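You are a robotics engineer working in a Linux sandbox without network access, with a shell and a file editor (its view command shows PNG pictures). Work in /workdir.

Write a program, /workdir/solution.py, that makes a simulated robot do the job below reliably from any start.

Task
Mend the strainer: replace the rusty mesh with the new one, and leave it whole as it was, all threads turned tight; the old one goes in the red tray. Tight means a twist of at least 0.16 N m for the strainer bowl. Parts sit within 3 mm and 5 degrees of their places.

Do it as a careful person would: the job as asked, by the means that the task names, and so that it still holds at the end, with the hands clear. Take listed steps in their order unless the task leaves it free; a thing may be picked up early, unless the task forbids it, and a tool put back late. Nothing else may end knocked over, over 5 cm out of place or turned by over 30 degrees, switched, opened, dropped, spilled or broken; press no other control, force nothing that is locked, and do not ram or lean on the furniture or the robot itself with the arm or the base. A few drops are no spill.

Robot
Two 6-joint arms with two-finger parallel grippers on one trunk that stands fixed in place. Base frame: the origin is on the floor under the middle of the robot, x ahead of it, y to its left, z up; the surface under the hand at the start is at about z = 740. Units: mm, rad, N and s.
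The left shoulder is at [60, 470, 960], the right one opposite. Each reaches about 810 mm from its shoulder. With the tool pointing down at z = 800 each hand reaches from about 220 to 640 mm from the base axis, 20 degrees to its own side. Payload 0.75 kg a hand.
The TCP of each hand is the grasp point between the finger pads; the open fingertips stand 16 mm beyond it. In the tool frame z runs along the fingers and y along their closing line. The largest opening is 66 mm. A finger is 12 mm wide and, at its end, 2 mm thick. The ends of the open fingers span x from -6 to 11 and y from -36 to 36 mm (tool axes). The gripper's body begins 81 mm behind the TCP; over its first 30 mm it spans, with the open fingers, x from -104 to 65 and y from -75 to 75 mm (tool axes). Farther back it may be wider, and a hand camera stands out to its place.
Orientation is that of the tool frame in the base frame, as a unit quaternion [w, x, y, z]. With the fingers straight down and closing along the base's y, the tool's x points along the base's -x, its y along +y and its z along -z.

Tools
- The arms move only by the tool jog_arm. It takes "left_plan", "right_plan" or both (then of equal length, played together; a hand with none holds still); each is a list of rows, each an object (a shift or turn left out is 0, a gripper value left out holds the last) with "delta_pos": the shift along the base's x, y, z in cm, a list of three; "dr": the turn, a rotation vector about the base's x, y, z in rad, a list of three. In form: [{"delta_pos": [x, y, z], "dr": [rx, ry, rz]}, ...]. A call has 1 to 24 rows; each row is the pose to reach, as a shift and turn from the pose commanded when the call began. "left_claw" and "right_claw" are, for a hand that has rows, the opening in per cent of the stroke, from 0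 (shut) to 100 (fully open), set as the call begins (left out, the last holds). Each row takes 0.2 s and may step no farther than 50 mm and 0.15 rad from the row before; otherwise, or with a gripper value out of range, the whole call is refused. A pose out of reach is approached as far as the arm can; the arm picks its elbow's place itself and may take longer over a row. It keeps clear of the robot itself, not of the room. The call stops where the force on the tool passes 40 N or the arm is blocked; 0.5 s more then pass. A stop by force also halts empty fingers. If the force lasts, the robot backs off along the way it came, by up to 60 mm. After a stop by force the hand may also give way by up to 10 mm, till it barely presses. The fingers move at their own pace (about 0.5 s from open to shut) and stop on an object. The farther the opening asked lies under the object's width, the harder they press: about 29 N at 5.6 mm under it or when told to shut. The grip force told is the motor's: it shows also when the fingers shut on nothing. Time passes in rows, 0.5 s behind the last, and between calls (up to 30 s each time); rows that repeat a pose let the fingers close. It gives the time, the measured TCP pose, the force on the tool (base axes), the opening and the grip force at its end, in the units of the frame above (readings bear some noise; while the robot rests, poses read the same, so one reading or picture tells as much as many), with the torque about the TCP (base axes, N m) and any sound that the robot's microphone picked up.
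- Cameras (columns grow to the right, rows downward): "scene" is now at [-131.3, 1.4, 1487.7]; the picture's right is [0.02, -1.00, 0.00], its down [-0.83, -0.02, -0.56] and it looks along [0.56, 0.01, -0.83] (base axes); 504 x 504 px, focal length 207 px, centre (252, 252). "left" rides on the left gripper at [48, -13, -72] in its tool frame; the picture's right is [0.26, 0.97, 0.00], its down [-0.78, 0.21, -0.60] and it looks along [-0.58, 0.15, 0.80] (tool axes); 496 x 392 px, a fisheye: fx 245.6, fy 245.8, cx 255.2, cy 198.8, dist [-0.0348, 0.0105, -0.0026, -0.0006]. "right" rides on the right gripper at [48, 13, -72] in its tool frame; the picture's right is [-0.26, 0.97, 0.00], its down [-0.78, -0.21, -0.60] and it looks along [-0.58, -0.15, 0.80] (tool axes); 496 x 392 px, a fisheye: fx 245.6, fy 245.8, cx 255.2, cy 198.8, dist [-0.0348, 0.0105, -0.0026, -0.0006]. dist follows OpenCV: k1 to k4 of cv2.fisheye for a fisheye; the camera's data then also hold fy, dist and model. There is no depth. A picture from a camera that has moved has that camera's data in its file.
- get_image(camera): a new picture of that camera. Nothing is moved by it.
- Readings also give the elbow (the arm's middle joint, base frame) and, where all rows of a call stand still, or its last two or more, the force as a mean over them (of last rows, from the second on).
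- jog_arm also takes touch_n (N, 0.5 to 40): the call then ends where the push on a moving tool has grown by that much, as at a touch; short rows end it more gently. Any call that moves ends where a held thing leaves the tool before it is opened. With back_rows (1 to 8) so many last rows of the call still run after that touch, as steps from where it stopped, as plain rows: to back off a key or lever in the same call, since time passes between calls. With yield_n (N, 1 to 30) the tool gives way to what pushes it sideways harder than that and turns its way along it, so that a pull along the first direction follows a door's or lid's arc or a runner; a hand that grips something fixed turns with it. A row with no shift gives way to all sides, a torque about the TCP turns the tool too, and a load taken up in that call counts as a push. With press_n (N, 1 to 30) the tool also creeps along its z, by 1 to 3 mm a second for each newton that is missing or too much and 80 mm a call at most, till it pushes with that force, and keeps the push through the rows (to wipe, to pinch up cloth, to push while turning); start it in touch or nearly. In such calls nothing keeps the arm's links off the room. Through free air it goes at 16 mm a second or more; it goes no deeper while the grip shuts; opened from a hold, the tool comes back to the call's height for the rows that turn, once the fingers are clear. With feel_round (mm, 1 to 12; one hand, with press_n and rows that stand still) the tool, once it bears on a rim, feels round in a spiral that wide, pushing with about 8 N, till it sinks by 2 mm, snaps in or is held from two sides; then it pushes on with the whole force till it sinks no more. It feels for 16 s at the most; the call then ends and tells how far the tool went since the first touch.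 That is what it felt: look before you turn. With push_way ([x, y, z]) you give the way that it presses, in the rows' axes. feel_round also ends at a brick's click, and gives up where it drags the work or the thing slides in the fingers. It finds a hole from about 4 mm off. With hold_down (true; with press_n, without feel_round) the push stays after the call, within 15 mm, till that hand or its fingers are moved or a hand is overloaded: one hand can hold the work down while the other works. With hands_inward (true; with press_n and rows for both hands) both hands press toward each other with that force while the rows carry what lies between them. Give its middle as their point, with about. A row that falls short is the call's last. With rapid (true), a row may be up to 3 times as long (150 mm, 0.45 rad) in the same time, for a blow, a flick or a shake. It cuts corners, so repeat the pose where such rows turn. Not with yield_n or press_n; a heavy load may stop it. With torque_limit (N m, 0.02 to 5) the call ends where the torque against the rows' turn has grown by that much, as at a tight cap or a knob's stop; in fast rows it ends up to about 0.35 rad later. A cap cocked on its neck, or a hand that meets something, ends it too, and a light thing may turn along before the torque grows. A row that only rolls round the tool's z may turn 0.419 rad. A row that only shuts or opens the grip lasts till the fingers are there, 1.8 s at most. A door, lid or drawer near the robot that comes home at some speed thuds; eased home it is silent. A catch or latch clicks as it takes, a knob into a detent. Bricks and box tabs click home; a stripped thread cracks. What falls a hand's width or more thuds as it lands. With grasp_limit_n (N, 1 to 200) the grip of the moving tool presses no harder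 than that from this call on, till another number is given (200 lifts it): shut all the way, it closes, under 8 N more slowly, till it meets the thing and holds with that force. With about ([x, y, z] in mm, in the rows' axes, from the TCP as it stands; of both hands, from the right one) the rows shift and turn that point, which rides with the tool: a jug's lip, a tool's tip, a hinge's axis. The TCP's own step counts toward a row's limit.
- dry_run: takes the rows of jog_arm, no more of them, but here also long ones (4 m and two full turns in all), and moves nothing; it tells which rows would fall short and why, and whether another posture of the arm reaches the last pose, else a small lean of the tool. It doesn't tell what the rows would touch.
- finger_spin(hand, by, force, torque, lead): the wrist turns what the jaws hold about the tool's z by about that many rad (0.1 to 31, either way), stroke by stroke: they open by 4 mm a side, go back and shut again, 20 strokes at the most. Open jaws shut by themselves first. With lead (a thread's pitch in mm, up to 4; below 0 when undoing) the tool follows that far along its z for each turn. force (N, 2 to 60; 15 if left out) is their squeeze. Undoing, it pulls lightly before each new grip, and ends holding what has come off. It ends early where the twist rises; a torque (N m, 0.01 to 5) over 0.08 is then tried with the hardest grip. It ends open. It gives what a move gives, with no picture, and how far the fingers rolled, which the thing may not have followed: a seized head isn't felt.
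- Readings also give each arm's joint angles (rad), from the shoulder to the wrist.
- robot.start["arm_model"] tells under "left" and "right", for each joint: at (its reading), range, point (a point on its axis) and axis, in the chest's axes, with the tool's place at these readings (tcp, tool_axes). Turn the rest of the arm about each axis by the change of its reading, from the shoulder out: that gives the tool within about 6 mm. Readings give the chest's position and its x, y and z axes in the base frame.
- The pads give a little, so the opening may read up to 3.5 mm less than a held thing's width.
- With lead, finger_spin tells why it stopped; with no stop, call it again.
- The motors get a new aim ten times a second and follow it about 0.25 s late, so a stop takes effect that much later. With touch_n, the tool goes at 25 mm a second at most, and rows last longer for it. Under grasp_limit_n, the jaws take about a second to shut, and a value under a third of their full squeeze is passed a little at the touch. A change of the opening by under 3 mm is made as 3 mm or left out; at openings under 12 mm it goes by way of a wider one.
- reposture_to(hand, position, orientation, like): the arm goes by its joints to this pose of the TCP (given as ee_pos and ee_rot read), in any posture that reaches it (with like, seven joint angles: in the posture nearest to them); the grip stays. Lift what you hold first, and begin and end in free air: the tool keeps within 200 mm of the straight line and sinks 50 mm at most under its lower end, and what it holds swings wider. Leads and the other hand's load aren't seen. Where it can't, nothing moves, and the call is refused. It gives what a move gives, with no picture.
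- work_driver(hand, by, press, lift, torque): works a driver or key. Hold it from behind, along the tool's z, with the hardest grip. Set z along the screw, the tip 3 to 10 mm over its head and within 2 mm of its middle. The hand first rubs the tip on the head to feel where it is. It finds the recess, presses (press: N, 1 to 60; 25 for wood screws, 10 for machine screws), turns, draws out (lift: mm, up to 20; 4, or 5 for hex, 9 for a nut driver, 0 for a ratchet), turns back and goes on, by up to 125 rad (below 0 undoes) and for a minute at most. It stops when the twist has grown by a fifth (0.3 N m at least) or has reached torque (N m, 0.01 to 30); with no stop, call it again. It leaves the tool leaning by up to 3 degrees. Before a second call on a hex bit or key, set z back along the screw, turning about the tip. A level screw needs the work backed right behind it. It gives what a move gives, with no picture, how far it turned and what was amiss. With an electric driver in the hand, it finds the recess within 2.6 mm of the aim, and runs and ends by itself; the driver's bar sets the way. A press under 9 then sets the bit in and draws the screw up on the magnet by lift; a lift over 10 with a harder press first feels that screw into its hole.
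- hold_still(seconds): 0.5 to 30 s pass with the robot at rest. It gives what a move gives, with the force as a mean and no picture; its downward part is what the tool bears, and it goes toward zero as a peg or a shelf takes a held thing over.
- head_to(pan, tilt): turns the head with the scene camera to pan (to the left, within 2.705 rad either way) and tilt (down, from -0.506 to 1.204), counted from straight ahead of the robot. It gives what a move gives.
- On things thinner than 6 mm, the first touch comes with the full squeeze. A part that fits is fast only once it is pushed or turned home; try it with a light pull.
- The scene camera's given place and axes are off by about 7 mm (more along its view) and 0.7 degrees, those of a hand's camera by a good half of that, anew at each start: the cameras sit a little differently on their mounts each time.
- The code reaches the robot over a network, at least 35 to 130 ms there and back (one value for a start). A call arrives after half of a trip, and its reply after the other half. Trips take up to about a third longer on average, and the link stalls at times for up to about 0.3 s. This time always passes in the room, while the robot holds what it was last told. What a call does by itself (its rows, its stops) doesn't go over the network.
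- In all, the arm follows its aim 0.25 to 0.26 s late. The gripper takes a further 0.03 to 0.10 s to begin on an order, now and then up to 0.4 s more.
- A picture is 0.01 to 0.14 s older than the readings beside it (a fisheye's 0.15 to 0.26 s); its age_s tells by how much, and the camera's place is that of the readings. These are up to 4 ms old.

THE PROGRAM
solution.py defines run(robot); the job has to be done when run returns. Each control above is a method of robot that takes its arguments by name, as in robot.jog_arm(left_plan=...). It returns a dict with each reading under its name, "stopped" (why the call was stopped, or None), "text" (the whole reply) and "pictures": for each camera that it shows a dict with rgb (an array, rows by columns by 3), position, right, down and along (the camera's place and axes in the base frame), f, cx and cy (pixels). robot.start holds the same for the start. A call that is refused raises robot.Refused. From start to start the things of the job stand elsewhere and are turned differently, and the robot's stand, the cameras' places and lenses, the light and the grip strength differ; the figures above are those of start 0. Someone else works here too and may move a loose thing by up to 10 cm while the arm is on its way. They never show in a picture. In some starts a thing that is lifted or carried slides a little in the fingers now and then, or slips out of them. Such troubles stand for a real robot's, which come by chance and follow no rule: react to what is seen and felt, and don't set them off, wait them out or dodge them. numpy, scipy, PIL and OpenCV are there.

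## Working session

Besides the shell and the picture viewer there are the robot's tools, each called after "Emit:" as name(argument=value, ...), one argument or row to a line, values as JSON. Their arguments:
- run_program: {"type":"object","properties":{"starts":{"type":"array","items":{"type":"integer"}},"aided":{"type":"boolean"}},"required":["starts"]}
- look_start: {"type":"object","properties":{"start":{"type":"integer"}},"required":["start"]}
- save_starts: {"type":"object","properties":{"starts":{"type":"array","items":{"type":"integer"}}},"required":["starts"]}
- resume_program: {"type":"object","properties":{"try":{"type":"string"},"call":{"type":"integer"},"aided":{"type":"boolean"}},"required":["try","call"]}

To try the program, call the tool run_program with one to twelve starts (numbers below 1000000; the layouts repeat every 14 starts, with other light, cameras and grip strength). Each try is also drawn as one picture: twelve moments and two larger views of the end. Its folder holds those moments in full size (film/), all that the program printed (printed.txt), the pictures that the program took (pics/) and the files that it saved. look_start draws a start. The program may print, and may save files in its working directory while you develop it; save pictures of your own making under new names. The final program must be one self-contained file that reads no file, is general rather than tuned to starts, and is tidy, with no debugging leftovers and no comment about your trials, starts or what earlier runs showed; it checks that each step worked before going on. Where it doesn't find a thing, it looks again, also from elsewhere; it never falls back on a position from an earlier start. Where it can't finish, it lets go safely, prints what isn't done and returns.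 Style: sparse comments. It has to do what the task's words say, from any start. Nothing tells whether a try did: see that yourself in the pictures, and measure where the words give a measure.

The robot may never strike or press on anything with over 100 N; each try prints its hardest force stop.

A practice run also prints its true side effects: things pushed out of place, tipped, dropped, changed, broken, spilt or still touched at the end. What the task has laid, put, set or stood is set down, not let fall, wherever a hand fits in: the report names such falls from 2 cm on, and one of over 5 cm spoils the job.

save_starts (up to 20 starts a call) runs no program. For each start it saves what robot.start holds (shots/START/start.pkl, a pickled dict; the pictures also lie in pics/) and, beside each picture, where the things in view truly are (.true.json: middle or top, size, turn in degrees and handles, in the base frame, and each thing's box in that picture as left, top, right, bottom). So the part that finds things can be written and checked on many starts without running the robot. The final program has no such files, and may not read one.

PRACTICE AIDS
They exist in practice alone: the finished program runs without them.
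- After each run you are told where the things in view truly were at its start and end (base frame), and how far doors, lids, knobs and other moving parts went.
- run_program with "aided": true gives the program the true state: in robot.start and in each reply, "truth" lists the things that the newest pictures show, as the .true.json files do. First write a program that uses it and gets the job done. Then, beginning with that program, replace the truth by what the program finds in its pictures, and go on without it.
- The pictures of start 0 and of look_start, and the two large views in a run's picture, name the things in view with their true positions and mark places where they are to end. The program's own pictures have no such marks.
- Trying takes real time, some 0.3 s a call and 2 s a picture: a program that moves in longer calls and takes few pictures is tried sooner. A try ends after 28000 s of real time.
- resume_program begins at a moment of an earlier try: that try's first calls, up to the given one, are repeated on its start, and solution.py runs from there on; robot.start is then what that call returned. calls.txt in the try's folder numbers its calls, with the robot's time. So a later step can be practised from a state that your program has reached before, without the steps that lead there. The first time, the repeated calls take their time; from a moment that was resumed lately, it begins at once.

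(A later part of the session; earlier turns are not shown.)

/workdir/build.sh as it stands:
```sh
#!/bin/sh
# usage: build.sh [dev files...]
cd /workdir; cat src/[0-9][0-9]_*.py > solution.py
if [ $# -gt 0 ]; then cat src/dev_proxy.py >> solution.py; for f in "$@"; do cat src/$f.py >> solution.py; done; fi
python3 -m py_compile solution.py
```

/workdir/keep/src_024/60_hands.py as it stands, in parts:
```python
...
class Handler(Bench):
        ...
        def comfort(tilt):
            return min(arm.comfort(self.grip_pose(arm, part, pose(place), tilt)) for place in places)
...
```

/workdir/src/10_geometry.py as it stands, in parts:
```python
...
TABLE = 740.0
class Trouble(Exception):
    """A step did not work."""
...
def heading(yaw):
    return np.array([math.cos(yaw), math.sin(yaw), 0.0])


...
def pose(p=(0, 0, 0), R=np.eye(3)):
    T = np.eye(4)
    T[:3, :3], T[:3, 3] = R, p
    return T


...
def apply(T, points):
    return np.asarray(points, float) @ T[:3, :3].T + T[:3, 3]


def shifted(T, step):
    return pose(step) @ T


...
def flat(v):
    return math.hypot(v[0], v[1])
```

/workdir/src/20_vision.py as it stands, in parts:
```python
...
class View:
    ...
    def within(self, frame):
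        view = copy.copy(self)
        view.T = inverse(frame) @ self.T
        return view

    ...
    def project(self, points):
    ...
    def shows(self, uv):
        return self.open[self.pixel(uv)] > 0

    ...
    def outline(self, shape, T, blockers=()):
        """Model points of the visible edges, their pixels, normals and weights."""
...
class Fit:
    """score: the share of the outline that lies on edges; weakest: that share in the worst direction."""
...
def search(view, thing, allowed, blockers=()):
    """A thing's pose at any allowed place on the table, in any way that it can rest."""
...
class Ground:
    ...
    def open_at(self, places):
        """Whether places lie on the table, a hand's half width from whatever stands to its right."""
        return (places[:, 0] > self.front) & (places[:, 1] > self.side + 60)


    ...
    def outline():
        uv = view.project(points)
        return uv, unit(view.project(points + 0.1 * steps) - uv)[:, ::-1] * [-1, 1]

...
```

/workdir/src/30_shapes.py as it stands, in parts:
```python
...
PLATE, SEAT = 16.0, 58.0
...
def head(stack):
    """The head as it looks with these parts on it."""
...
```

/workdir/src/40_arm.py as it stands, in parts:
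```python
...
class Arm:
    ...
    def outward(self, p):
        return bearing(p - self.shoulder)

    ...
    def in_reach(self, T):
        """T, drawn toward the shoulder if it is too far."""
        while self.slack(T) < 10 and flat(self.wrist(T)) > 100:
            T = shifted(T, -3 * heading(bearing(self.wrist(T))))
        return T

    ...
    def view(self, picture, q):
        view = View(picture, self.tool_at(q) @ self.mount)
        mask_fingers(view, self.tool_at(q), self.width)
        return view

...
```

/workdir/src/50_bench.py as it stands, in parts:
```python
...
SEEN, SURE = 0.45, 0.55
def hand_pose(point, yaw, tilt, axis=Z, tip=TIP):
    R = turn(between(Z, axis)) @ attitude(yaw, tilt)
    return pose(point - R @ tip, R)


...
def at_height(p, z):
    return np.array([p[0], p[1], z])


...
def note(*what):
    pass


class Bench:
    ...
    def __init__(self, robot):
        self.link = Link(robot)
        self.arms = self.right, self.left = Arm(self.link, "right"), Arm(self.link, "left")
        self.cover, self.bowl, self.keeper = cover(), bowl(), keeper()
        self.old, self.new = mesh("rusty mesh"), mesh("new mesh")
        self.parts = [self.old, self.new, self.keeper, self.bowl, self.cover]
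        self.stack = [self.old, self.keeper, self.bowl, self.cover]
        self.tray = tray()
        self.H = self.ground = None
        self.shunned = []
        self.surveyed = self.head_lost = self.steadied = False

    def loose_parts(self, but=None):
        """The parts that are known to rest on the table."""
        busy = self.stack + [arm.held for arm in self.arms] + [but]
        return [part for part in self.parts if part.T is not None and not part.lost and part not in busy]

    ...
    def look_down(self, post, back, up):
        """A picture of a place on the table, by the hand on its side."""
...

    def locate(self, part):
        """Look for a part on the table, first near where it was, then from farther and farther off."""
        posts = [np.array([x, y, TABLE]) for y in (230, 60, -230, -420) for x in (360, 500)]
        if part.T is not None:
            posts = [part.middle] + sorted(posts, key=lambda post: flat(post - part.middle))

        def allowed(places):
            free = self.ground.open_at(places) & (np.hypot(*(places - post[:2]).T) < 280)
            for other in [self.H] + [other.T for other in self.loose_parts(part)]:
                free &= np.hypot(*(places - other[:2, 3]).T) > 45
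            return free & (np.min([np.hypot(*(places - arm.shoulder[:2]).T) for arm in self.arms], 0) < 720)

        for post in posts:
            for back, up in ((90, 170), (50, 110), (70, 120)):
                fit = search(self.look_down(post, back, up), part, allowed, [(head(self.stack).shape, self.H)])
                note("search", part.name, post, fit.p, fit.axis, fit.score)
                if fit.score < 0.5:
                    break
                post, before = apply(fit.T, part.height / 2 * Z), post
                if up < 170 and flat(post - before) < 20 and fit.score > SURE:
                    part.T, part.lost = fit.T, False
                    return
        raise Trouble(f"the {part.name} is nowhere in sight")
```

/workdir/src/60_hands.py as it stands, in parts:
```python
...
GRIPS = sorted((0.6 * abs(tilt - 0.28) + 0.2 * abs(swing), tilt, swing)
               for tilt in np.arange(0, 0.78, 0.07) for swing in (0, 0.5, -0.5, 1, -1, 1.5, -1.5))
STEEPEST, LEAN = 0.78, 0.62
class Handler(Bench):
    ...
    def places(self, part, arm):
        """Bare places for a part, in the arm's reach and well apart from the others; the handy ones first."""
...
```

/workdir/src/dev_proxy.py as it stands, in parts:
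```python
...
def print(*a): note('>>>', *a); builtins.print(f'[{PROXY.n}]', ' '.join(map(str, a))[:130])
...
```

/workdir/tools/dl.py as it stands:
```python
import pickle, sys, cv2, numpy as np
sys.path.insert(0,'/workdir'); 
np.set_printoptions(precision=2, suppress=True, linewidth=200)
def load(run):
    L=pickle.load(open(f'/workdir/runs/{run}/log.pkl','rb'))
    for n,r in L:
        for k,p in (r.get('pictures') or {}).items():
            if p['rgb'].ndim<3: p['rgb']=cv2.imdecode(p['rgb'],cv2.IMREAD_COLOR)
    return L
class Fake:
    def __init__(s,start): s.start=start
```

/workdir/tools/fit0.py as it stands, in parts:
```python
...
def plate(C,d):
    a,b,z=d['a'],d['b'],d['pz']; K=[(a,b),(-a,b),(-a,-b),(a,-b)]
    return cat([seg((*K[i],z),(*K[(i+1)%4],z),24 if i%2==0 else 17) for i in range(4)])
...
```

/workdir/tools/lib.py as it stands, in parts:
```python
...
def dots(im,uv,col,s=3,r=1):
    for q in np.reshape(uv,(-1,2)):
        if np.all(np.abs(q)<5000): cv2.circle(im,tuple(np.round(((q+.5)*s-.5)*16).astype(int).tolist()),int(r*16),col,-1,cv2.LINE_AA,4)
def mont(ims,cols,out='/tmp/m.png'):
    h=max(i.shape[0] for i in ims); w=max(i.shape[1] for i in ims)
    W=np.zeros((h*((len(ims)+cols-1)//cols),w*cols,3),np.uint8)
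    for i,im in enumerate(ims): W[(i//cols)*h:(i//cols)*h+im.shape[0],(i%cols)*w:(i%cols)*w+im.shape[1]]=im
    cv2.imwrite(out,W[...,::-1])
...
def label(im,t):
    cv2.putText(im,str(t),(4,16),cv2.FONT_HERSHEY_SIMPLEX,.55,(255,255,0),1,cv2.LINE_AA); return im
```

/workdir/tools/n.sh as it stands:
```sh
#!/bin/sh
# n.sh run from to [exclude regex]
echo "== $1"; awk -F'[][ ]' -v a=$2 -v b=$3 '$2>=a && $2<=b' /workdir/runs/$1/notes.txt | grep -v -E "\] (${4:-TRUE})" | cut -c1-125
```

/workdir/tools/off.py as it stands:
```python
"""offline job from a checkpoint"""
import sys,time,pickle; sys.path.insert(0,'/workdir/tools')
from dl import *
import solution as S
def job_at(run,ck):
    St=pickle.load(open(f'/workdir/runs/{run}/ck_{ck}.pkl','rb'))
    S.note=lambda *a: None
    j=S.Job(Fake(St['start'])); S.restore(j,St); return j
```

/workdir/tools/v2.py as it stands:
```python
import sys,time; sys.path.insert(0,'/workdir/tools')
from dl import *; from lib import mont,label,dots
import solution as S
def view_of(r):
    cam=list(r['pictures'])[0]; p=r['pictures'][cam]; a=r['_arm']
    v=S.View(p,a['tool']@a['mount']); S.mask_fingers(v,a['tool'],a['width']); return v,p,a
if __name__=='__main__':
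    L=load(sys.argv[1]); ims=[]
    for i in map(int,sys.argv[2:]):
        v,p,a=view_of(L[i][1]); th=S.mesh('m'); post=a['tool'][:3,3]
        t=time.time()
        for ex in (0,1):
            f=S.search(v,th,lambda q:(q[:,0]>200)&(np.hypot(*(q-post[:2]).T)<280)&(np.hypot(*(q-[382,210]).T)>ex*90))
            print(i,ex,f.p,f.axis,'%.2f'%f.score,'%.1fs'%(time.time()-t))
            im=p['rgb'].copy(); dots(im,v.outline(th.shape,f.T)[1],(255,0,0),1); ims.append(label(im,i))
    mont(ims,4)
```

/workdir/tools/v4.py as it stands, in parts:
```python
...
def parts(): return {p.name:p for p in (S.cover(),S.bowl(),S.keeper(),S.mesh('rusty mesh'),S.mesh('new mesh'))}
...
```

View /tmp/m.png

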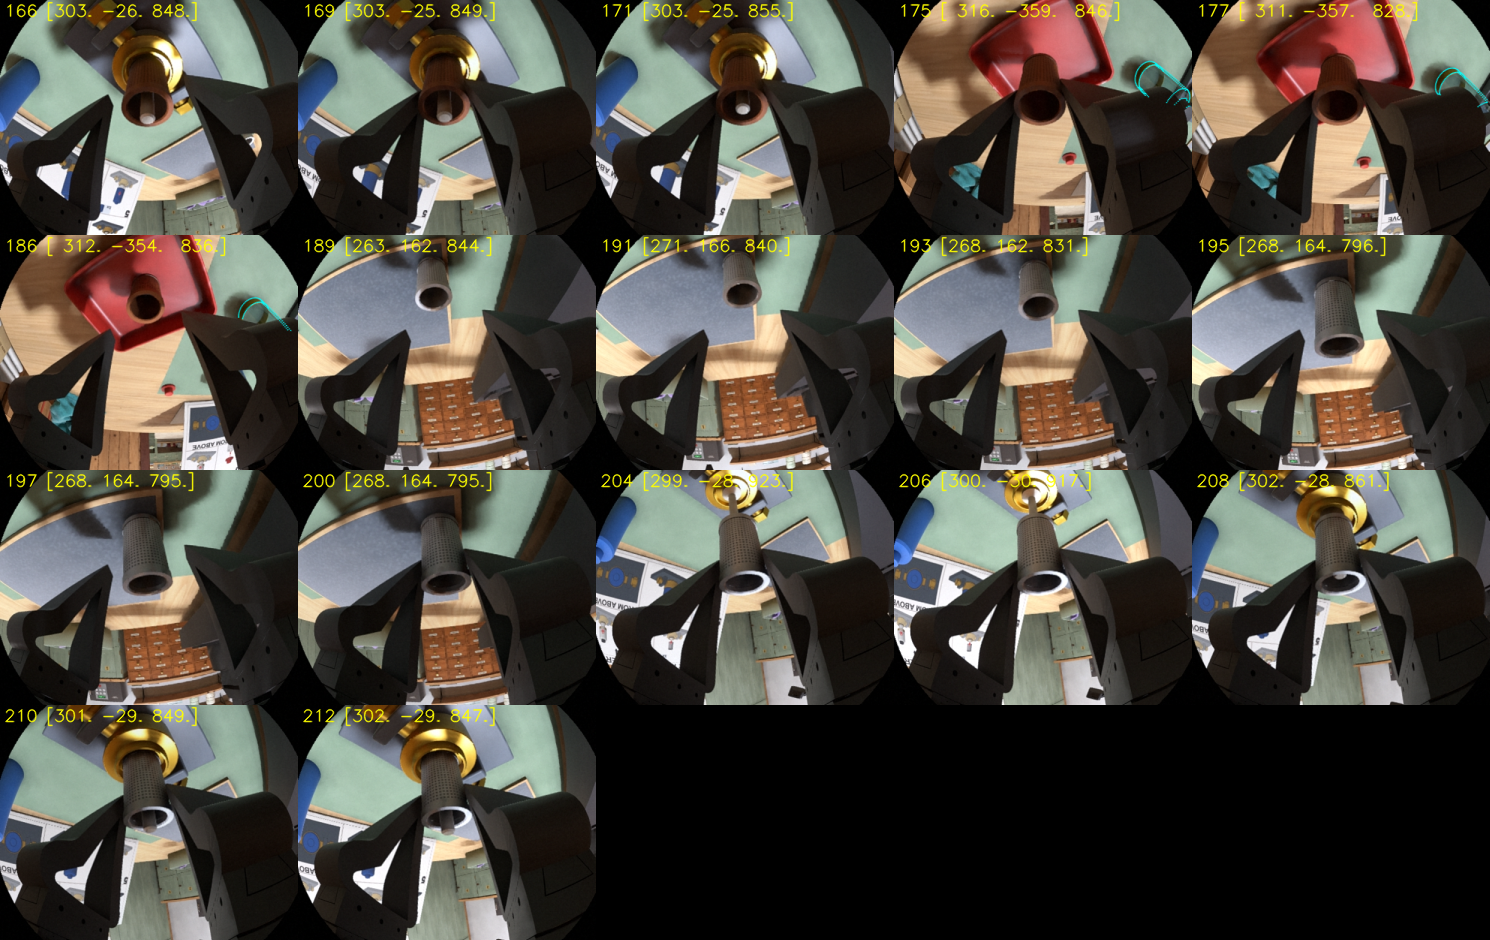

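```bash
cd /workdir && ls runs/035_start208/film; cat > /tmp/t.py <<'E'
import sys; sys.path.insert(0,'/workdir/tools')
from v4 import *
import glob
L=load('035_start208'); ims=[]; P=parts()
for i,(n,r) in enumerate(L):
    if 129<i<176 and '_arm' in r:
        v,p,a=view_of(r); c=a['parts']['bowl']; u=v.project(S.apply(c,[[0,0,46]]))
        if v.shows(u)[0]:
            im=p['rgb'].copy(); dots(im,v.outline(P['bowl'].shape,c)[1],(0,255,255),1,.4)
            ims.append(label(im,'%d %s'%(i,np.round(a['tool'][:3,3]))))
    if 129<i<176 and n=='jog_arm': print(i,r['clock'],r['right_ee_pos'],len(r['_call'][1]['right_plan']),r.get('heard'),end=' | ')
fs=sorted(glob.glob('/workdir/runs/035_start208/film/*'))
for f in fs[5:8]:
    im=cv2.imread(f)[...,::-1]; h=im.shape[0]; k=h/504; ims.append(cv2.resize(im[int(170*k):int(310*k),int(180*k):int(357*k)],(496,392),interpolation=cv2.INTER_CUBIC))
mont(ims[-6:],3)
E
python3 /tmp/t.py
```

```text
00_0s.png
01_37s.png
02_64s.png
03_103s.png
04_152s.png
05_197s.png
06_279s.png
07_352s.png
08_509s.png
09_718s.png
10_812s.png
11_950s.png
131 228.5 [317.3, -204.7, 868.5] 2 None | 132 230.9 [303.7, -32.3, 914.8] 9 None | 134 233.4 [307.4, -32.9, 902.1] 7 None | 136 235.9 [307.0, -33.6, 871.7] 7 None | 138 237.1 [306.8, -34.5, 871.6] 1 None | 139 238.4 [306.0, -34.1, 871.6] 2 None | 141 240.2 [305.9, -34.1, 871.6] 3 None | 142 241.5 [306.1, -33.7, 874.1] 3 pop | 144 243.6 [306.1, -35.2, 879.9] 5 None | 145 245.6 [305.6, -34.9, 891.6] 7 None | 146 251.0 [514.2, -283.9, 794.8] 18 None | 148 253.1 [516.7, -281.8, 780.2] 6 None | 149 255.0 [516.2, -283.1, 770.9] 6 None | 150 256.6 [515.9, -283.4, 762.1] 5 None | 151 258.5 [517.1, -283.0, 762.1] 6 None | 152 259.4 [517.1, -282.9, 762.0] 1 None | 153 260.6 [517.0, -282.8, 762.0] 2 None | 154 262.9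 [518.2, -281.6, 790.4] 8 None | 156 264.4 [518.8, -281.4, 792.2] 2 None | 157 268.3 [301.8, -31.4, 891.9] 16 None | 159 270.2 [307.3, -31.3, 888.7] 4 None | 161 273.0 [308.1, -32.4, 848.0] 9 None | 163 274.8 [307.0, -32.0, 848.6] 4 None | 165 276.7 [306.5, -33.1, 846.3] 4 None | 167 277.9 [306.2, -33.4, 847.1] 1 None | 168 279.2 [306.4, -32.4, 847.2] 2 None | 170 281.6 [306.5, -32.1, 853.6] 6 None | 172 283.7 [304.3, -32.5, 860.2] 5 None | 173 286.7 [303.2, -32.4, 923.4] 12 None | 174 291.2 [322.8, -359.4, 843.3] 19 None | 
```

View /tmp/m.png

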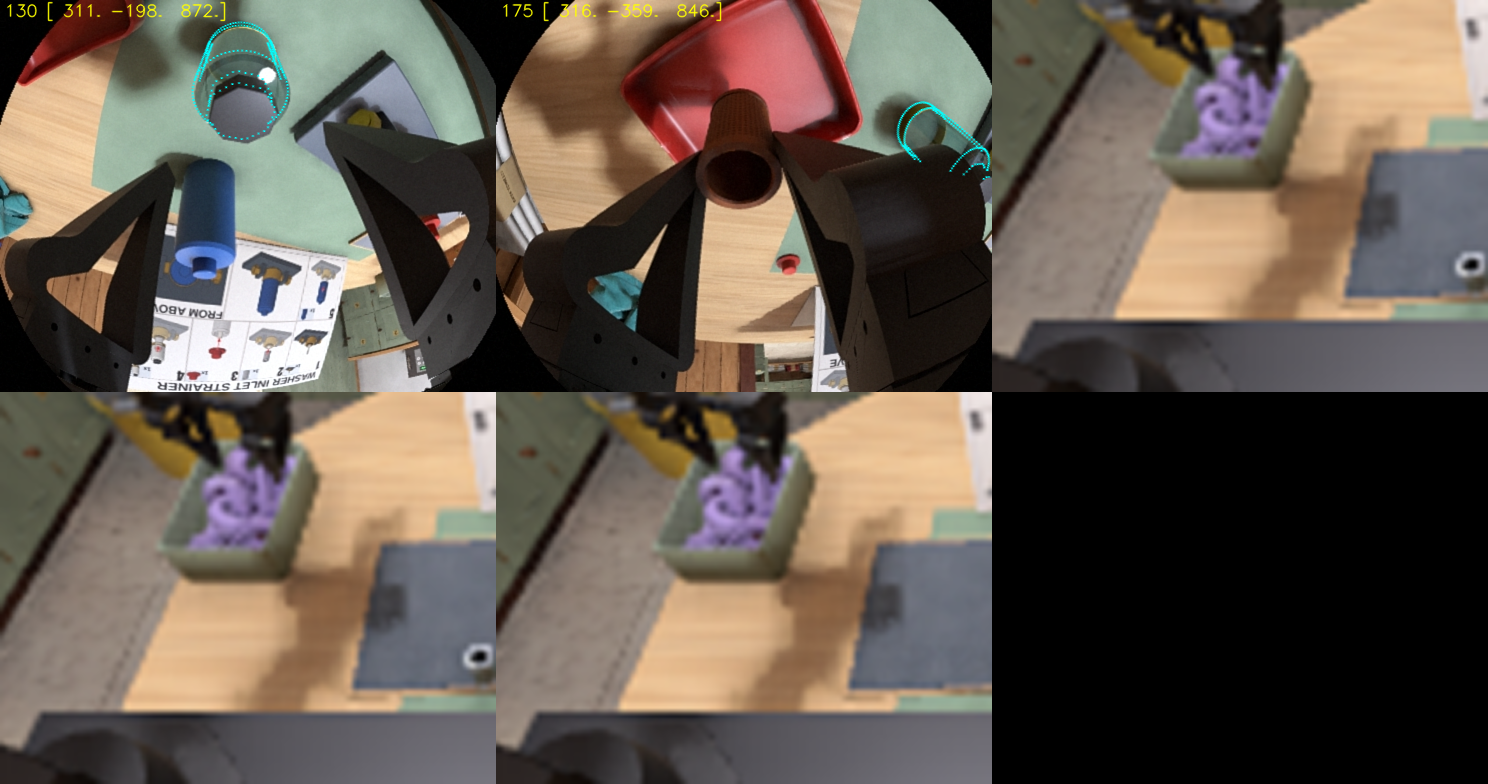

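```bash
cd /workdir && cat > /tmp/t.py <<'E'
import sys; sys.path.insert(0,'/workdir/tools')
from v4 import *
import glob
L=load('035_start208'); ims=[]; P=parts()
fs=sorted(glob.glob('/workdir/runs/035_start208/film/*'))
for f in fs[6:9]:
    im=cv2.imread(f)[...,::-1]; h,w=im.shape[:2]; k=h/504; ims.append(label(cv2.resize(im[int(185*k):int(305*k),w//2-int(10*k):w//2+int(142*k)],(496,392),interpolation=cv2.INTER_CUBIC),f[-9:]))
for i,(n,r) in enumerate(L):
    if 185<i<260 and '_arm' in r:
        v,p,a=view_of(r); c=a['parts']['bowl']; u=v.project(S.apply(c,[[0,0,46]]))
        if v.shows(u)[0]:
            im=p['rgb'].copy(); dots(im,v.outline(P['bowl'].shape,c)[1],(0,255,255),1,.4)
            ims.append(label(im,'%d %s'%(i,np.round(a['tool'][:3,3])))); print(i,end=' ')
    if 246<i<257 and n=='jog_arm': print(i,r['clock'],r['right_ee_pos'],len(r['_call'][1]['right_plan']),r.get('heard'),end=' | ')
mont(ims[:4]+ims[-2:],3)
E
python3 /tmp/t.py
```

```text
247 390.0 [306.0, -31.6, 903.3] 8 None | 249 391.7 [306.1, -32.5, 903.1] 2 None | 250 394.5 [315.4, -203.5, 878.0] 11 None | 251 252 396.1 [315.4, -203.5, 878.0] 2 None | 253 398.9 [314.2, -203.9, 953.7] 11 None | 254 400.0 [314.2, -203.9, 953.7] 2 None | 255 402.1 [252.9, -265.6, 924.2] 7 None | 256 
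```

View /tmp/m.png

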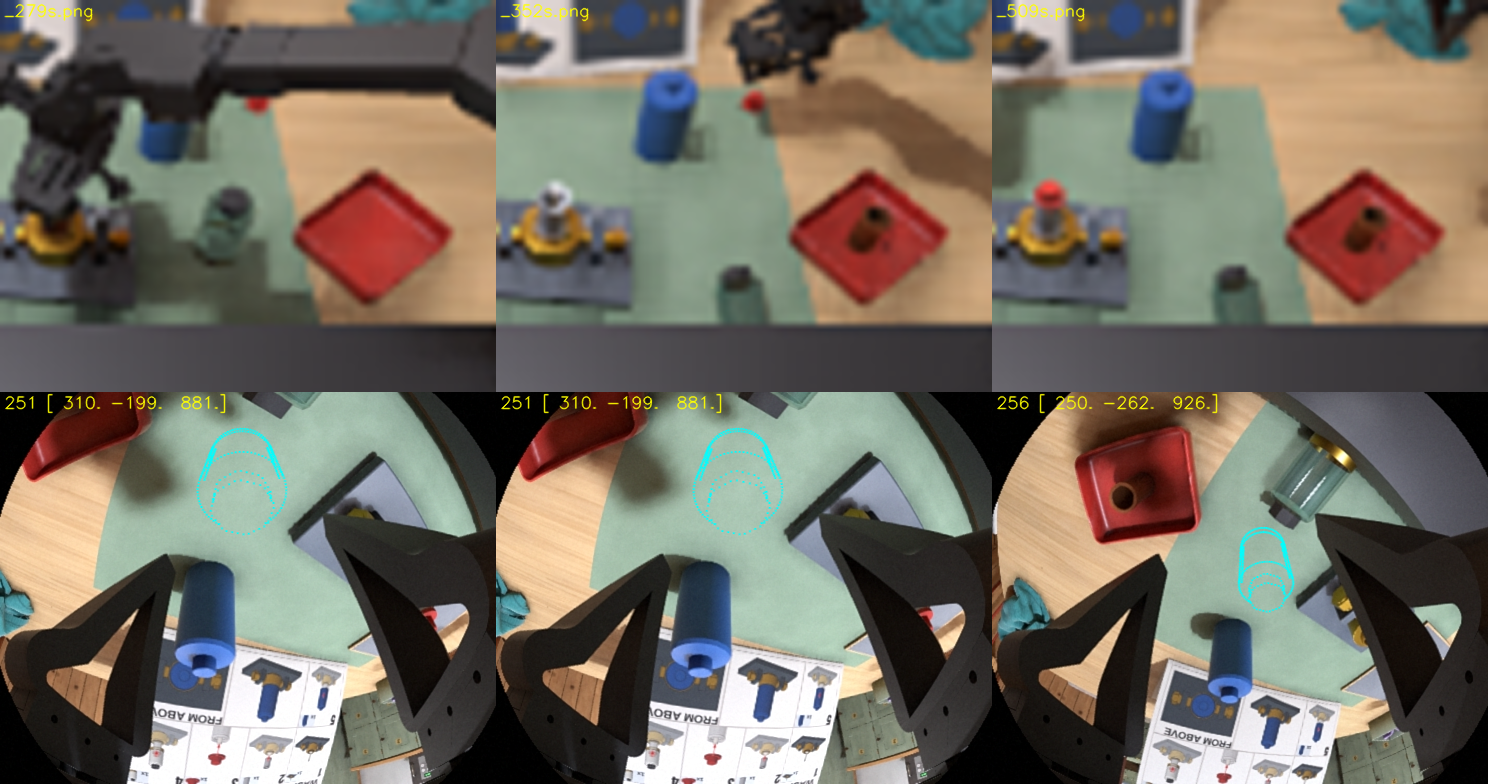

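```bash
cd /workdir && cat > /tmp/t.py <<'E'
import sys; sys.path.insert(0,'/workdir/tools')
from v4 import *
L=load('035_start208'); ims=[]
for i in (177,186):
    v,p,a=view_of(L[i][1]); ims.append(label(cv2.resize(p['rgb'][40:200,336:496],None,fx=3,fy=3,interpolation=cv2.INTER_CUBIC),i))
mont(ims,2)
last=None
for i,(n,r) in enumerate(L):
    if n=='jog_arm' and 176<i<221 and 'right_plan' in r['_call'][1]:
        pl=r['_call'][1]['right_plan']
        if len(pl)>10: print(i,r['clock'],last,'->',r['right_ee_pos'],[k[:60]+str(x)[:80] for k,x in r.items() if 'reach' in k or 'short' in k]); print(np.array([last+10*np.array(x['delta_pos']) for x in pl]).round().astype(int).tolist())
    if 'right_ee_pos' in r: last=np.array(r['right_ee_pos'])
print(L[188][1]['text'][:900])
E
python3 /tmp/t.py
```

```text
188 313.7 [ 319.5 -356.3  833.2] -> [266.5, 155.2, 846.1] []
[[318, -356, 861], [317, -355, 888], [311, -320, 882], [308, -286, 882], [304, -252, 883], [300, -219, 883], [297, -185, 884], [293, -151, 885], [289, -117, 885], [285, -83, 886], [281, -49, 888], [278, -14, 889], [274, 20, 890], [270, 55, 892], [266, 89, 894], [262, 123, 896], [257, 157, 898], [258, 157, 872], [259, 159, 858], [259, 159, 853], [259, 159, 851], [259, 159, 851], [259, 159, 851]]
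202 330.3 [271.1 156.3 820.3] -> [304.4, -38.9, 924.4] []
[[270, 153, 814], [268, 149, 848], [266, 147, 888], [264, 142, 922], [270, 114, 916], [276, 87, 914], [282, 61, 912], [287, 34, 910], [293, 7, 908], [298, -19, 907], [303, -46, 905], [303, -46, 905], [303, -46, 905], [303, -46, 905]]
218 352.0 [307.6 -38.3 882.1] -> [517.8, -279.4, 800.6] []
[[307, -39, 882], [307, -39, 886], [326, -67, 880], [347, -91, 880], [368, -116, 880], [392, -137, 885], [412, -163, 874], [433, -187, 875], [454, -211, 875], [475, -236, 875], [496, -260, 876], [517, -285, 876], [515, -286, 843], [516, -286, 814], [517, -286, 796], [517, -286, 788], [517, -287, 785], [517, -287, 785], [517, -287, 785]]
clock: 313.7
left_ee_pos: [368.2, 371.5, 1003.9]
left_ee_rot: [-0.003, 0.16, 0.987, -0.016]
left_ft_force: [-6.3, 2.1, -2.7]
left_mean force: [-7.05, 1.77, -2.75]
left_moment: [-0.16, -0.17, -0.01]
left_grip_width: 65.9
left_finger_force: 0.1
left_joint angles: [0.288, -0.098, 0.0, 1.873, 0.035, 1.368, -0.04]
left_elbow: [89.0, 461.1, 1263.8]
right_ee_pos: [266.5, 155.2, 846.1]
right_ee_rot: [-0.12, 0.745, -0.619, -0.217]
right_ft_force: [-9.4, -20.1, 1.7]
right_mean force: [-8.94, -20.42, 1.61]
right_moment: [-0.33, 0.04, 0.12]
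right_grip_width: 53.0
right_finger_force: 0.1
right_joint angles: [1.147, 1.051, 0.0, 0.639, 0.394, 1.119, -0.724]
right_elbow: [179.1, -205.9, 1056.9]
right joints allow a turn about the tool's z of: [3.665, -2.269]
chest position: [0.0, 0.0, 960.1]
chest axes: [[1.0, 0.0, 0.0], [0.0, 1.0, 0.0], [0.0, 0.0, 1.0]]
head pan, tilt: [0.0, 0.998]
```

View /tmp/m.png

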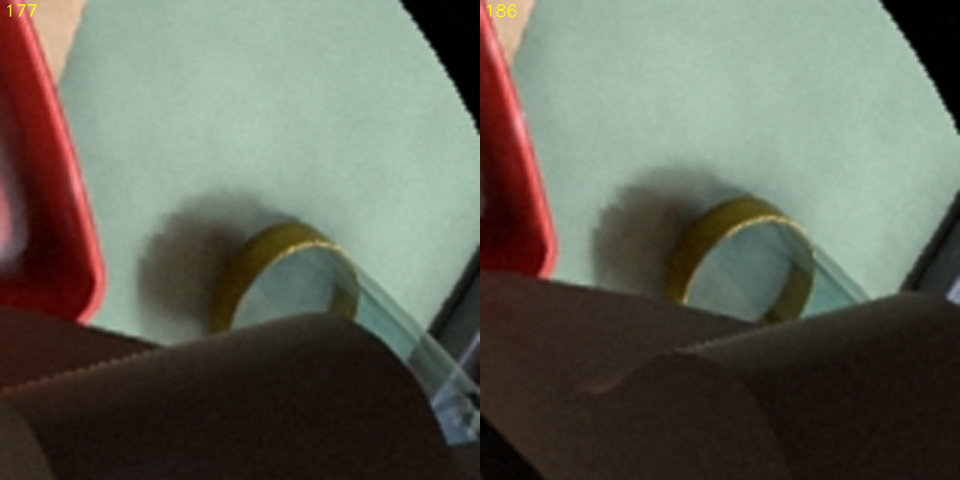

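```bash
cd /workdir && tools/n.sh 035_start207 270 326 "TRUE" | tail -32; cat > /tmp/t.py <<'E'
import sys; sys.path.insert(0,'/workdir/tools')
from v4 import *
L=load('035_start207')
for i,(n,r) in enumerate(L):
    if n=='jog_arm' and (297<i<313 or 324<i<329):
        pl=r['_call'][1].get('right_plan'); print(i,r['right_ee_pos'],r['right_ft_force'],r['right_moment'],r['right_grip_width'],len(pl),np.round(10*np.array(pl[-1].get('delta_pos',[0,0,0])),1),np.round(pl[-1].get('dr',[0,0,0]),3),np.round(r['_snap']['arms']['right']['trim']*1e3,0))
print(L[310][1]['stopped'])
E
python3 /tmp/t.py
```

```text
[287 425s] head [392.  -62.7 740.5] [ 0.3  0.4 57.3] 0.707 0.652
[287 425s] rel bowl [-2.   0.7 69.6] [-0.   0.2]
[287 425s] align [1.8 1.1 2.4] 0.329
[289 427s] held [18.  -0.  64.6] [-16.3   0.1 -54.9] 0.651
[289 427s] head [392.5 -62.3 740.8] [ 0.3  0.4 57.3] 0.719 0.687
[289 427s] rel bowl [ 0.7  0.7 72.8] [-0.  0.]
[289 427s] align [ 0.1 -1.  -0.8] 0.0679
[290 429s] work 61.5 0 67.3
[291 429s] held [18.5  0.1 64.5] [-16.7   0.  -54.8] 0.646
[291 429s] head [391.9 -62.8 741.4] [ 0.7  0.2 57.3] 0.723 0.705
[291 429s] rel bowl [ 1.8  1.2 66.6] [-0.   0.3]
[295 434s] head [393.9 -61.8 739.9] [-1.4  1.2 57.3] 0.621 0.565
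[298 437s] head [392.7 -61.1 742.1] [-0.7  0.6 57.3] 0.615 0.547
[298 437s] align [-0.6  0.4 -8.4] 0.442
[302 444s] head [391.8 -62.2 740.3] [ 0.2  0.4 57.3] 0.527 0.47
[302 444s] align [ 2.4 -1.  -5.4] 1.27
[304 446s] head [391.3 -63.5 738.5] [-0.5  2.1 57.3] 0.559 0.507
[304 446s] align [-3.2  0.2 -5.7] 0.276
[306 450s] head [390.6 -64.3 738.1] [-0.2  3.6 57.2] 0.568 0.514
[306 450s] align [-0.6  1.3 -3. ] 0.276
[308 453s] gripped 49.5
[310 456s] !! {'stopped': 'stopped in row 3 (right hand): the force on the tool passed its limit at 40 N (the readings are fr
[310 456s] >>> While screwing on the bowl: the right arm was stopped: stopped in row 3 (right hand): the force on the tool pa
[316 468s] head [394.  -62.3 738.8] [-0.4  0.7 57.3] 0.762 0.744
[316 468s] align [ 5.9 -5.6 -7.7] 1.45
[318 470s] head [393.6 -62.  738.4] [-0.3  0.6 57.3] 0.757 0.741
[318 470s] align [ 0.6 -0.4  2.1] 0.776
[322 476s] head [391.2 -62.8 739.7] [-0.   0.2 57.3] 0.692 0.656
[322 476s] align [-3.   2.1  0.8] 0.728
[324 478s] head [390.9 -63.  739.8] [ 0.1  0.4 57.3] 0.674 0.639
[324 478s] align [-0.7  0.7  1. ] 0.89
[326 480s] gripped 48.8
299 [394.7, -59.6, 864.2] [0.5, 1.4, 3.1] [-0.28, 0.06, 0.0] 66.1 12 [ -1.3   0.6 -83. ] [-0.  0.  0.] [  0.   5. -10.   1.   7.  -2.]
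300 [394.7, -59.6, 864.1] [1.1, 1.6, 4.2] [-0.28, 0.07, 0.04] 66.1 2 [0 0 0] [0 0 0] [ 0.  4. -8.  2.  7. -0.]
301 [392.4, -60.4, 861.4] [-8.5, -12.4, -0.3] [0.22, -0.08, 0.01] 66.1 8 [ 0.  0. -0.] [-0.1  0.1  2.8] [ 0.  4. -8.  2.  7. -0.]
303 [396.1, -59.4, 859.8] [5.9, 8.1, 1.8] [-0.15, 0.25, -0.04] 66.1 6 [ 4.6 -2.   3.8] [ 0. -0. -0.] [ 0.  4. -8.  2.  7. -0.]
305 [393.4, -58.1, 856.4] [4.7, 6.7, 1.4] [-0.14, 0.22, -0.06] 66.1 6 [-4.4  2.9 -5.1] [ 0. -0.  0.] [  0.  -2.  15.   1. -15.   0.]
307 [393.6, -57.8, 855.0] [-0.1, 0.5, 1.5] [-0.15, -0.01, 0.08] 66.1 1 [ 0.7 -0.2 -4.5] [-0.  0. -0.] [  1.  -4.  15.  -0. -15.  -2.]
308 [393.4, -58.0, 854.4] [2.2, 2.9, 4.5] [-0.1, -0.05, 0.03] 49.5 2 [0 0 0] [0 0 0] [  1.  -4.  15.  -0. -15.  -2.]
309 [394.0, -58.9, 854.0] [-4.9, -7.9, 10.7] [0.35, -0.25, 0.01] 49.3 3 [ -3.   -3.6 -14.6] [-0.  0. -0.] [  1.  -4.  15.  -0. -15.  -2.]
310 [394.4, -62.1, 849.1] [-3.2, -4.8, -3.6] [0.39, 0.08, -0.12] 48.2 3 [0. 0. 0.] [ 0.  -0.1 -0.9] [  1.  -4.  15.  -0. -15.  -2.]
311 [394.6, -62.4, 849.3] [-4.3, -6.4, -2.6] [0.25, -0.1, 0.0] 66.1 2 [0 0 0] [0 0 0] [  1.  -4.  15.  -0. -15.  -2.]
312 [396.2, -61.5, 960.6] [-0.1, -1.8, -4.9] [0.24, -0.15, -0.01] 66.1 12 [  0.2  -1.9 117.4] [ 0. -0. -0.] [  1.  -4.  15.  -0. -15.  -2.]
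325 [393.1, -64.6, 851.0] [9.2, 12.2, -0.7] [-0.28, 0.11, -0.02] 66.1 1 [-0.1 -2.9 -7.3] [-0.  0. -0.] [-3. -8. -2.  4.  6.  7.]
326 [392.1, -63.4, 850.6] [6.6, 9.2, 0.3] [-0.16, 0.13, -0.05] 48.8 2 [0 0 0] [0 0 0] [-3. -8. -2.  4.  6.  7.]
327 [392.1, -63.7, 850.6] [9.6, 12.4, 8.5] [-0.32, 0.08, -0.11] 48.8 3 [ -5.2  -4.2 -16.4] [-0.  0. -0.] [-3. -8. -2.  4.  6.  7.]
328 [391.5, -62.0, 850.7] [1.3, 1.1, 1.6] [-0.21, 0.04, 0.07] 48.8 3 [ 0. -0.  0.] [ 0.  -0.  -0.9] [-3. -8. -2.  4.  6.  7.]
stopped in row 3 (right hand): the force on the tool passed its limit at 40 N (the readings are from after the stop); the commanded pose is now the measured one
```

```bash
cd /workdir && tools/n.sh 035_start201 270 345 "TRUE|align|head|rel|down" | head -30; for r in 202 203; do grep -E "pull|steady|bear|pop" runs/035_start$r/notes.txt | awk -F'[][ ]' '$2>140 && $2<200' | sed 's/.*s\] //' | tr '\n' ';' | cut -c1-700; echo; done; for r in runs/035_*; do grep screw $r/notes.txt | tail -1; done | sed 's/.*s\] //' | tr '\n' ';'
```

```text
== 035_start201
[271 427s] bowl [ 571.4 -279.1  739.7] [ 0.2  0.  57.3] 0.592 0.561
[273 429s] bowl [ 571.6 -279.3  739.5] [ 0.2  0.2 57.3] 0.581 0.553
[275 431s] bowl [ 571.8 -279.3  739.4] [ 0.2  0.2 57.3] 0.587 0.556
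[277 433s] gripped 49
[278 433s] held [17.2  0.5 62.9] [-15.9  -0.4 -55. ] 0.577
[280 440s] !! {'stopped': 'stopped in row 12 (right hand): the held thing left the tool; the commanded pose is now the measur
[280 440s] >>> While screwing on the bowl: the right arm was stopped: stopped in row 12 (right hand): the held thing left the
[282 443s] !! {'heard': 'thud'}
[283 443s] seated [ 7.1 -3.9 -4.1] 0.334 0.288
[286 446s] search bowl [ 387.1 -152.1  940. ] [492.4  46.4 765.2] [ 0.6  0.8 -0. ] 0.423
[289 460s] search bowl [ 360. -230.  740.] [ 399.4 -315.6  744.2] [-0.1 -0.1  1. ] 0.397
[292 474s] search bowl [ 500. -230.  740.] [ 349.1 -178.5  758.4] [ 0.7 -0.7 -0. ] 0.44
[296 492s] search bowl [360.  60. 740.] [ 405.9 -214.9  740.2] [0. 0. 1.] 0.421
[299 506s] search bowl [500.  60. 740.] [298.4 -85.8 763.4] [ 0.7 -0.7  0. ] 0.417
[303 524s] search bowl [ 360. -420.  740.] [ 336.  -181.3  767.6] [-0.7  0.7  0. ] 0.385
[306 536s] search bowl [ 500. -420.  740.] [ 708.9 -563.6  765.1] [-0.6  0.8 -0. ] 0.618
[309 552s] search bowl [ 679.7 -527.4  764.3] [ 707.4 -566.3  762.9] [-0.6  0.8 -0. ] 0.615
[309 552s] erect bowl right 1.5 0.62 0
[313 566s] bowl [ 705.5 -564.2  764.7] [-36.4  44.2  -2.8] 0.695 0.627
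[315 569s] bowl [ 705.5 -563.8  764.7] [-36.6  44.   -3.4] 0.58 0.49
[317 571s] bowl [ 705.1 -563.9  764.3] [-35.9  44.6  -2.3] 0.611 0.528
[319 573s] bowl [ 704.9 -563.5  764.2] [-36.   44.5  -2. ] 0.548 0.461
[321 574s] bowl [ 705.3 -563.6  764.2] [-36.2  44.3  -2.1] 0.557 0.474
[323 576s] bowl [ 705.2 -563.8  764.1] [-36.   44.5  -2.2] 0.575 0.494
[325 578s] gripped 48.2
[326 578s] held [48.2  0.3 38.5] [-48.1  -0.1 -31.1] 0.587
[327 581s] park [310.  40. 740.] 0.7 0.75 False
[330 589s] held [48.1  0.2 38.4] [-47.8  -0.7 -31.5] 0.631
[338 601s] bowl [315.   29.5 740.2] [-0.3  0.8 57.3] 0.675 0.607
pull 3.5 -0.0951;pull 6 0.00498;pull 8.5 0.00272;pull 11 0.419;pull 13.5 0.199;pull 16 0.29;pull 18.5 0.41;pull 21 1.08;pull 23.5 4.03;steady 114.8 [67.7 47.7 18.1] 0.75;bear [-2.3  1.6 -2.6];bear [-2.3  1.5 -2.6];bear [-2.4  1.6 -2.7];pull 3.5 -0.076;pull 6 -0.076;pull 8.5 -0.071;!! {'heard': 'pop'};pull 11 17.9;

pull 3.5 0.102;pull 6 0.208;pull 8.5 0.207;pull 11 0.713;pull 13.5 3.5;pull 16 6.49;steady 107.8 [67.3 45.8 18.1] 0.75;bear [ 1.8  0.7 -0.9];bear [ 1.8  0.6 -0.7];bear [ 1.8  0.7 -0.7];pull 3.5 -0.0891;pull 6 0.0124;!! {'heard': 'pop'};pull 8.5 3.91;

screw 18.9 0.65;screw 18.8 0.64;screw 18.9 0.54;screw 18.9 0.76;screw 18.9 0.68;screw 18.9 0.52;screw 18.9 0.56;screw 18.9 0.65;screw 18.9 0.52;screw 18.9 0.56;>>> NOT DONE screwing on the bowl;screw 18.9 0.57;
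```

```bash
cd /workdir && python3 - <<'E'
p='src/20_vision.py'; s=open(p).read()
s=s.replace("return (places[:, 0] > self.front) & (places","return (places[:, 0] > self.front - 45) & (places")
open(p,'w').write(s)
p='src/50_bench.py'; s=open(p).read()
a=s.index('    def locate(self, part):')
s=s[:a]+'''    def spot(self, view, part, post):
        """The part's likeliest pose in a view of the place post, on the table or on the strainer's plate."""
        def on_table(places):
            free = self.ground.open_at(places) & (np.hypot(*(places - post[:2]).T) < 280)
            for other in [self.H] + [other.T for other in self.loose_parts(part)]:
                free &= np.hypot(*(places - other[:2, 3]).T) > 35
            return free & (np.min([np.hypot(*(places - arm.shoulder[:2]).T) for arm in self.arms], 0) < 720)

        def on_plate(places):
            return on_table(places) & np.all(np.abs((places - self.H[:2, 3]) @ self.H[:2, :2]) < [95, 70], 1)

        fits = []
        for level, allowed in ((0, on_table), (PLATE, on_plate)):
            fit = search(view.within(pose(level * Z)), part, allowed, [(head(self.stack).shape, shifted(self.H, -level * Z))])
            fits.append(Fit(shifted(fit.T, level * Z), fit.score))
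        return max(fits, key=lambda fit: fit.score)

    def locate(self, part):
        """Look for a part, first near where it was, then farther and farther off; after a miss, from other places."""
        aside = 60 * bool(self.misses) * heading(2.4 * self.misses)
        posts = [np.array([x, y, TABLE]) + aside for y in (230, 60, -70, -230, -400) for x in (340, 520)]
        if part.T is not None:
            posts = [part.middle + aside] + sorted(posts, key=lambda post: flat(post - part.middle))
        for post in posts:
            for back, up in ((90, 170), (50, 110), (70, 120)):
                fit = self.spot(self.look_down(post, back, up), part, post)
                note("search", part.name, post, fit.p, fit.axis, fit.score)
                if fit.score < 0.5:
                    break
                post, before = apply(fit.T, part.height / 2 * Z), post
                if up < 170 and flat(post - before) < 20 and fit.score > SURE:
                    part.T, part.lost = fit.T, False
                    return
        self.misses += 1
        raise Trouble(f"the {part.name} is nowhere in sight")
'''
s=s.replace("        self.shunned = []\n","        self.shunned, self.misses = [], 0\n")
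open(p,'w').write(s)
p='src/60_hands.py'; s=open(p).read()
s=s.replace("for tilt in np.arange(0, 0.78, 0.07) for swing","for tilt in (-0.5, -0.25, *np.arange(0, 0.78, 0.07)) for swing")
open(p,'w').write(s)
E
./build.sh none; cat > /tmp/t.py <<'E'
import sys; sys.path.insert(0,'/workdir/tools')
from off import *
from v2 import view_of
L=load('035_start208'); j=job_at('035_start208',248); j.misses=0
for i in (256,259,265):
    v,p,a=view_of(L[i][1]); t=time.time(); f=j.spot(v,j.bowl,np.array([310,-198,740.])); print(i,f.p,f.axis,f.score,time.time()-t)
for arm in j.arms:
  for post in ([221,-211,765.],[215,-100,765.],[215,100,765.]):
    post=np.array(post)
    for back,up in ((90,170),(50,110)):
        yaw=arm.outward(post); G=arm.in_reach(S.hand_pose(S.at_height(post-back*S.heading(yaw),740+up),yaw,0)); print(arm.side,post[:2],back,'%.2f'%arm.comfort(G),end='; ')
  print()
E
python3 /tmp/t.py
```

```text
256 [ 171.  -208.   762.8] [ 1. -0.  0.] 0.695499400508727 9.437417984008789
259 [ 169.8 -208.4  764.7] [ 1.  0. -0.] 0.7409416453275443 8.747883558273315
265 [ 170.7 -204.1  765.2] [ 1.  -0.1  0. ] 0.5504203921031348 6.315959215164185
right [ 221. -211.] 90 -3.15; right [ 221. -211.] 50 -2.09; right [ 215. -100.] 90 -2.65; right [ 215. -100.] 50 -1.87; right [215. 100.] 90 -1.86; right [215. 100.] 50 -1.34; 
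left [ 221. -211.] 90 -1.81; left [ 221. -211.] 50 -1.68; left [ 215. -100.] 90 -1.86; left [ 215. -100.] 50 -1.34; left [215. 100.] 90 -2.65; left [215. 100.] 50 -1.87; 
```

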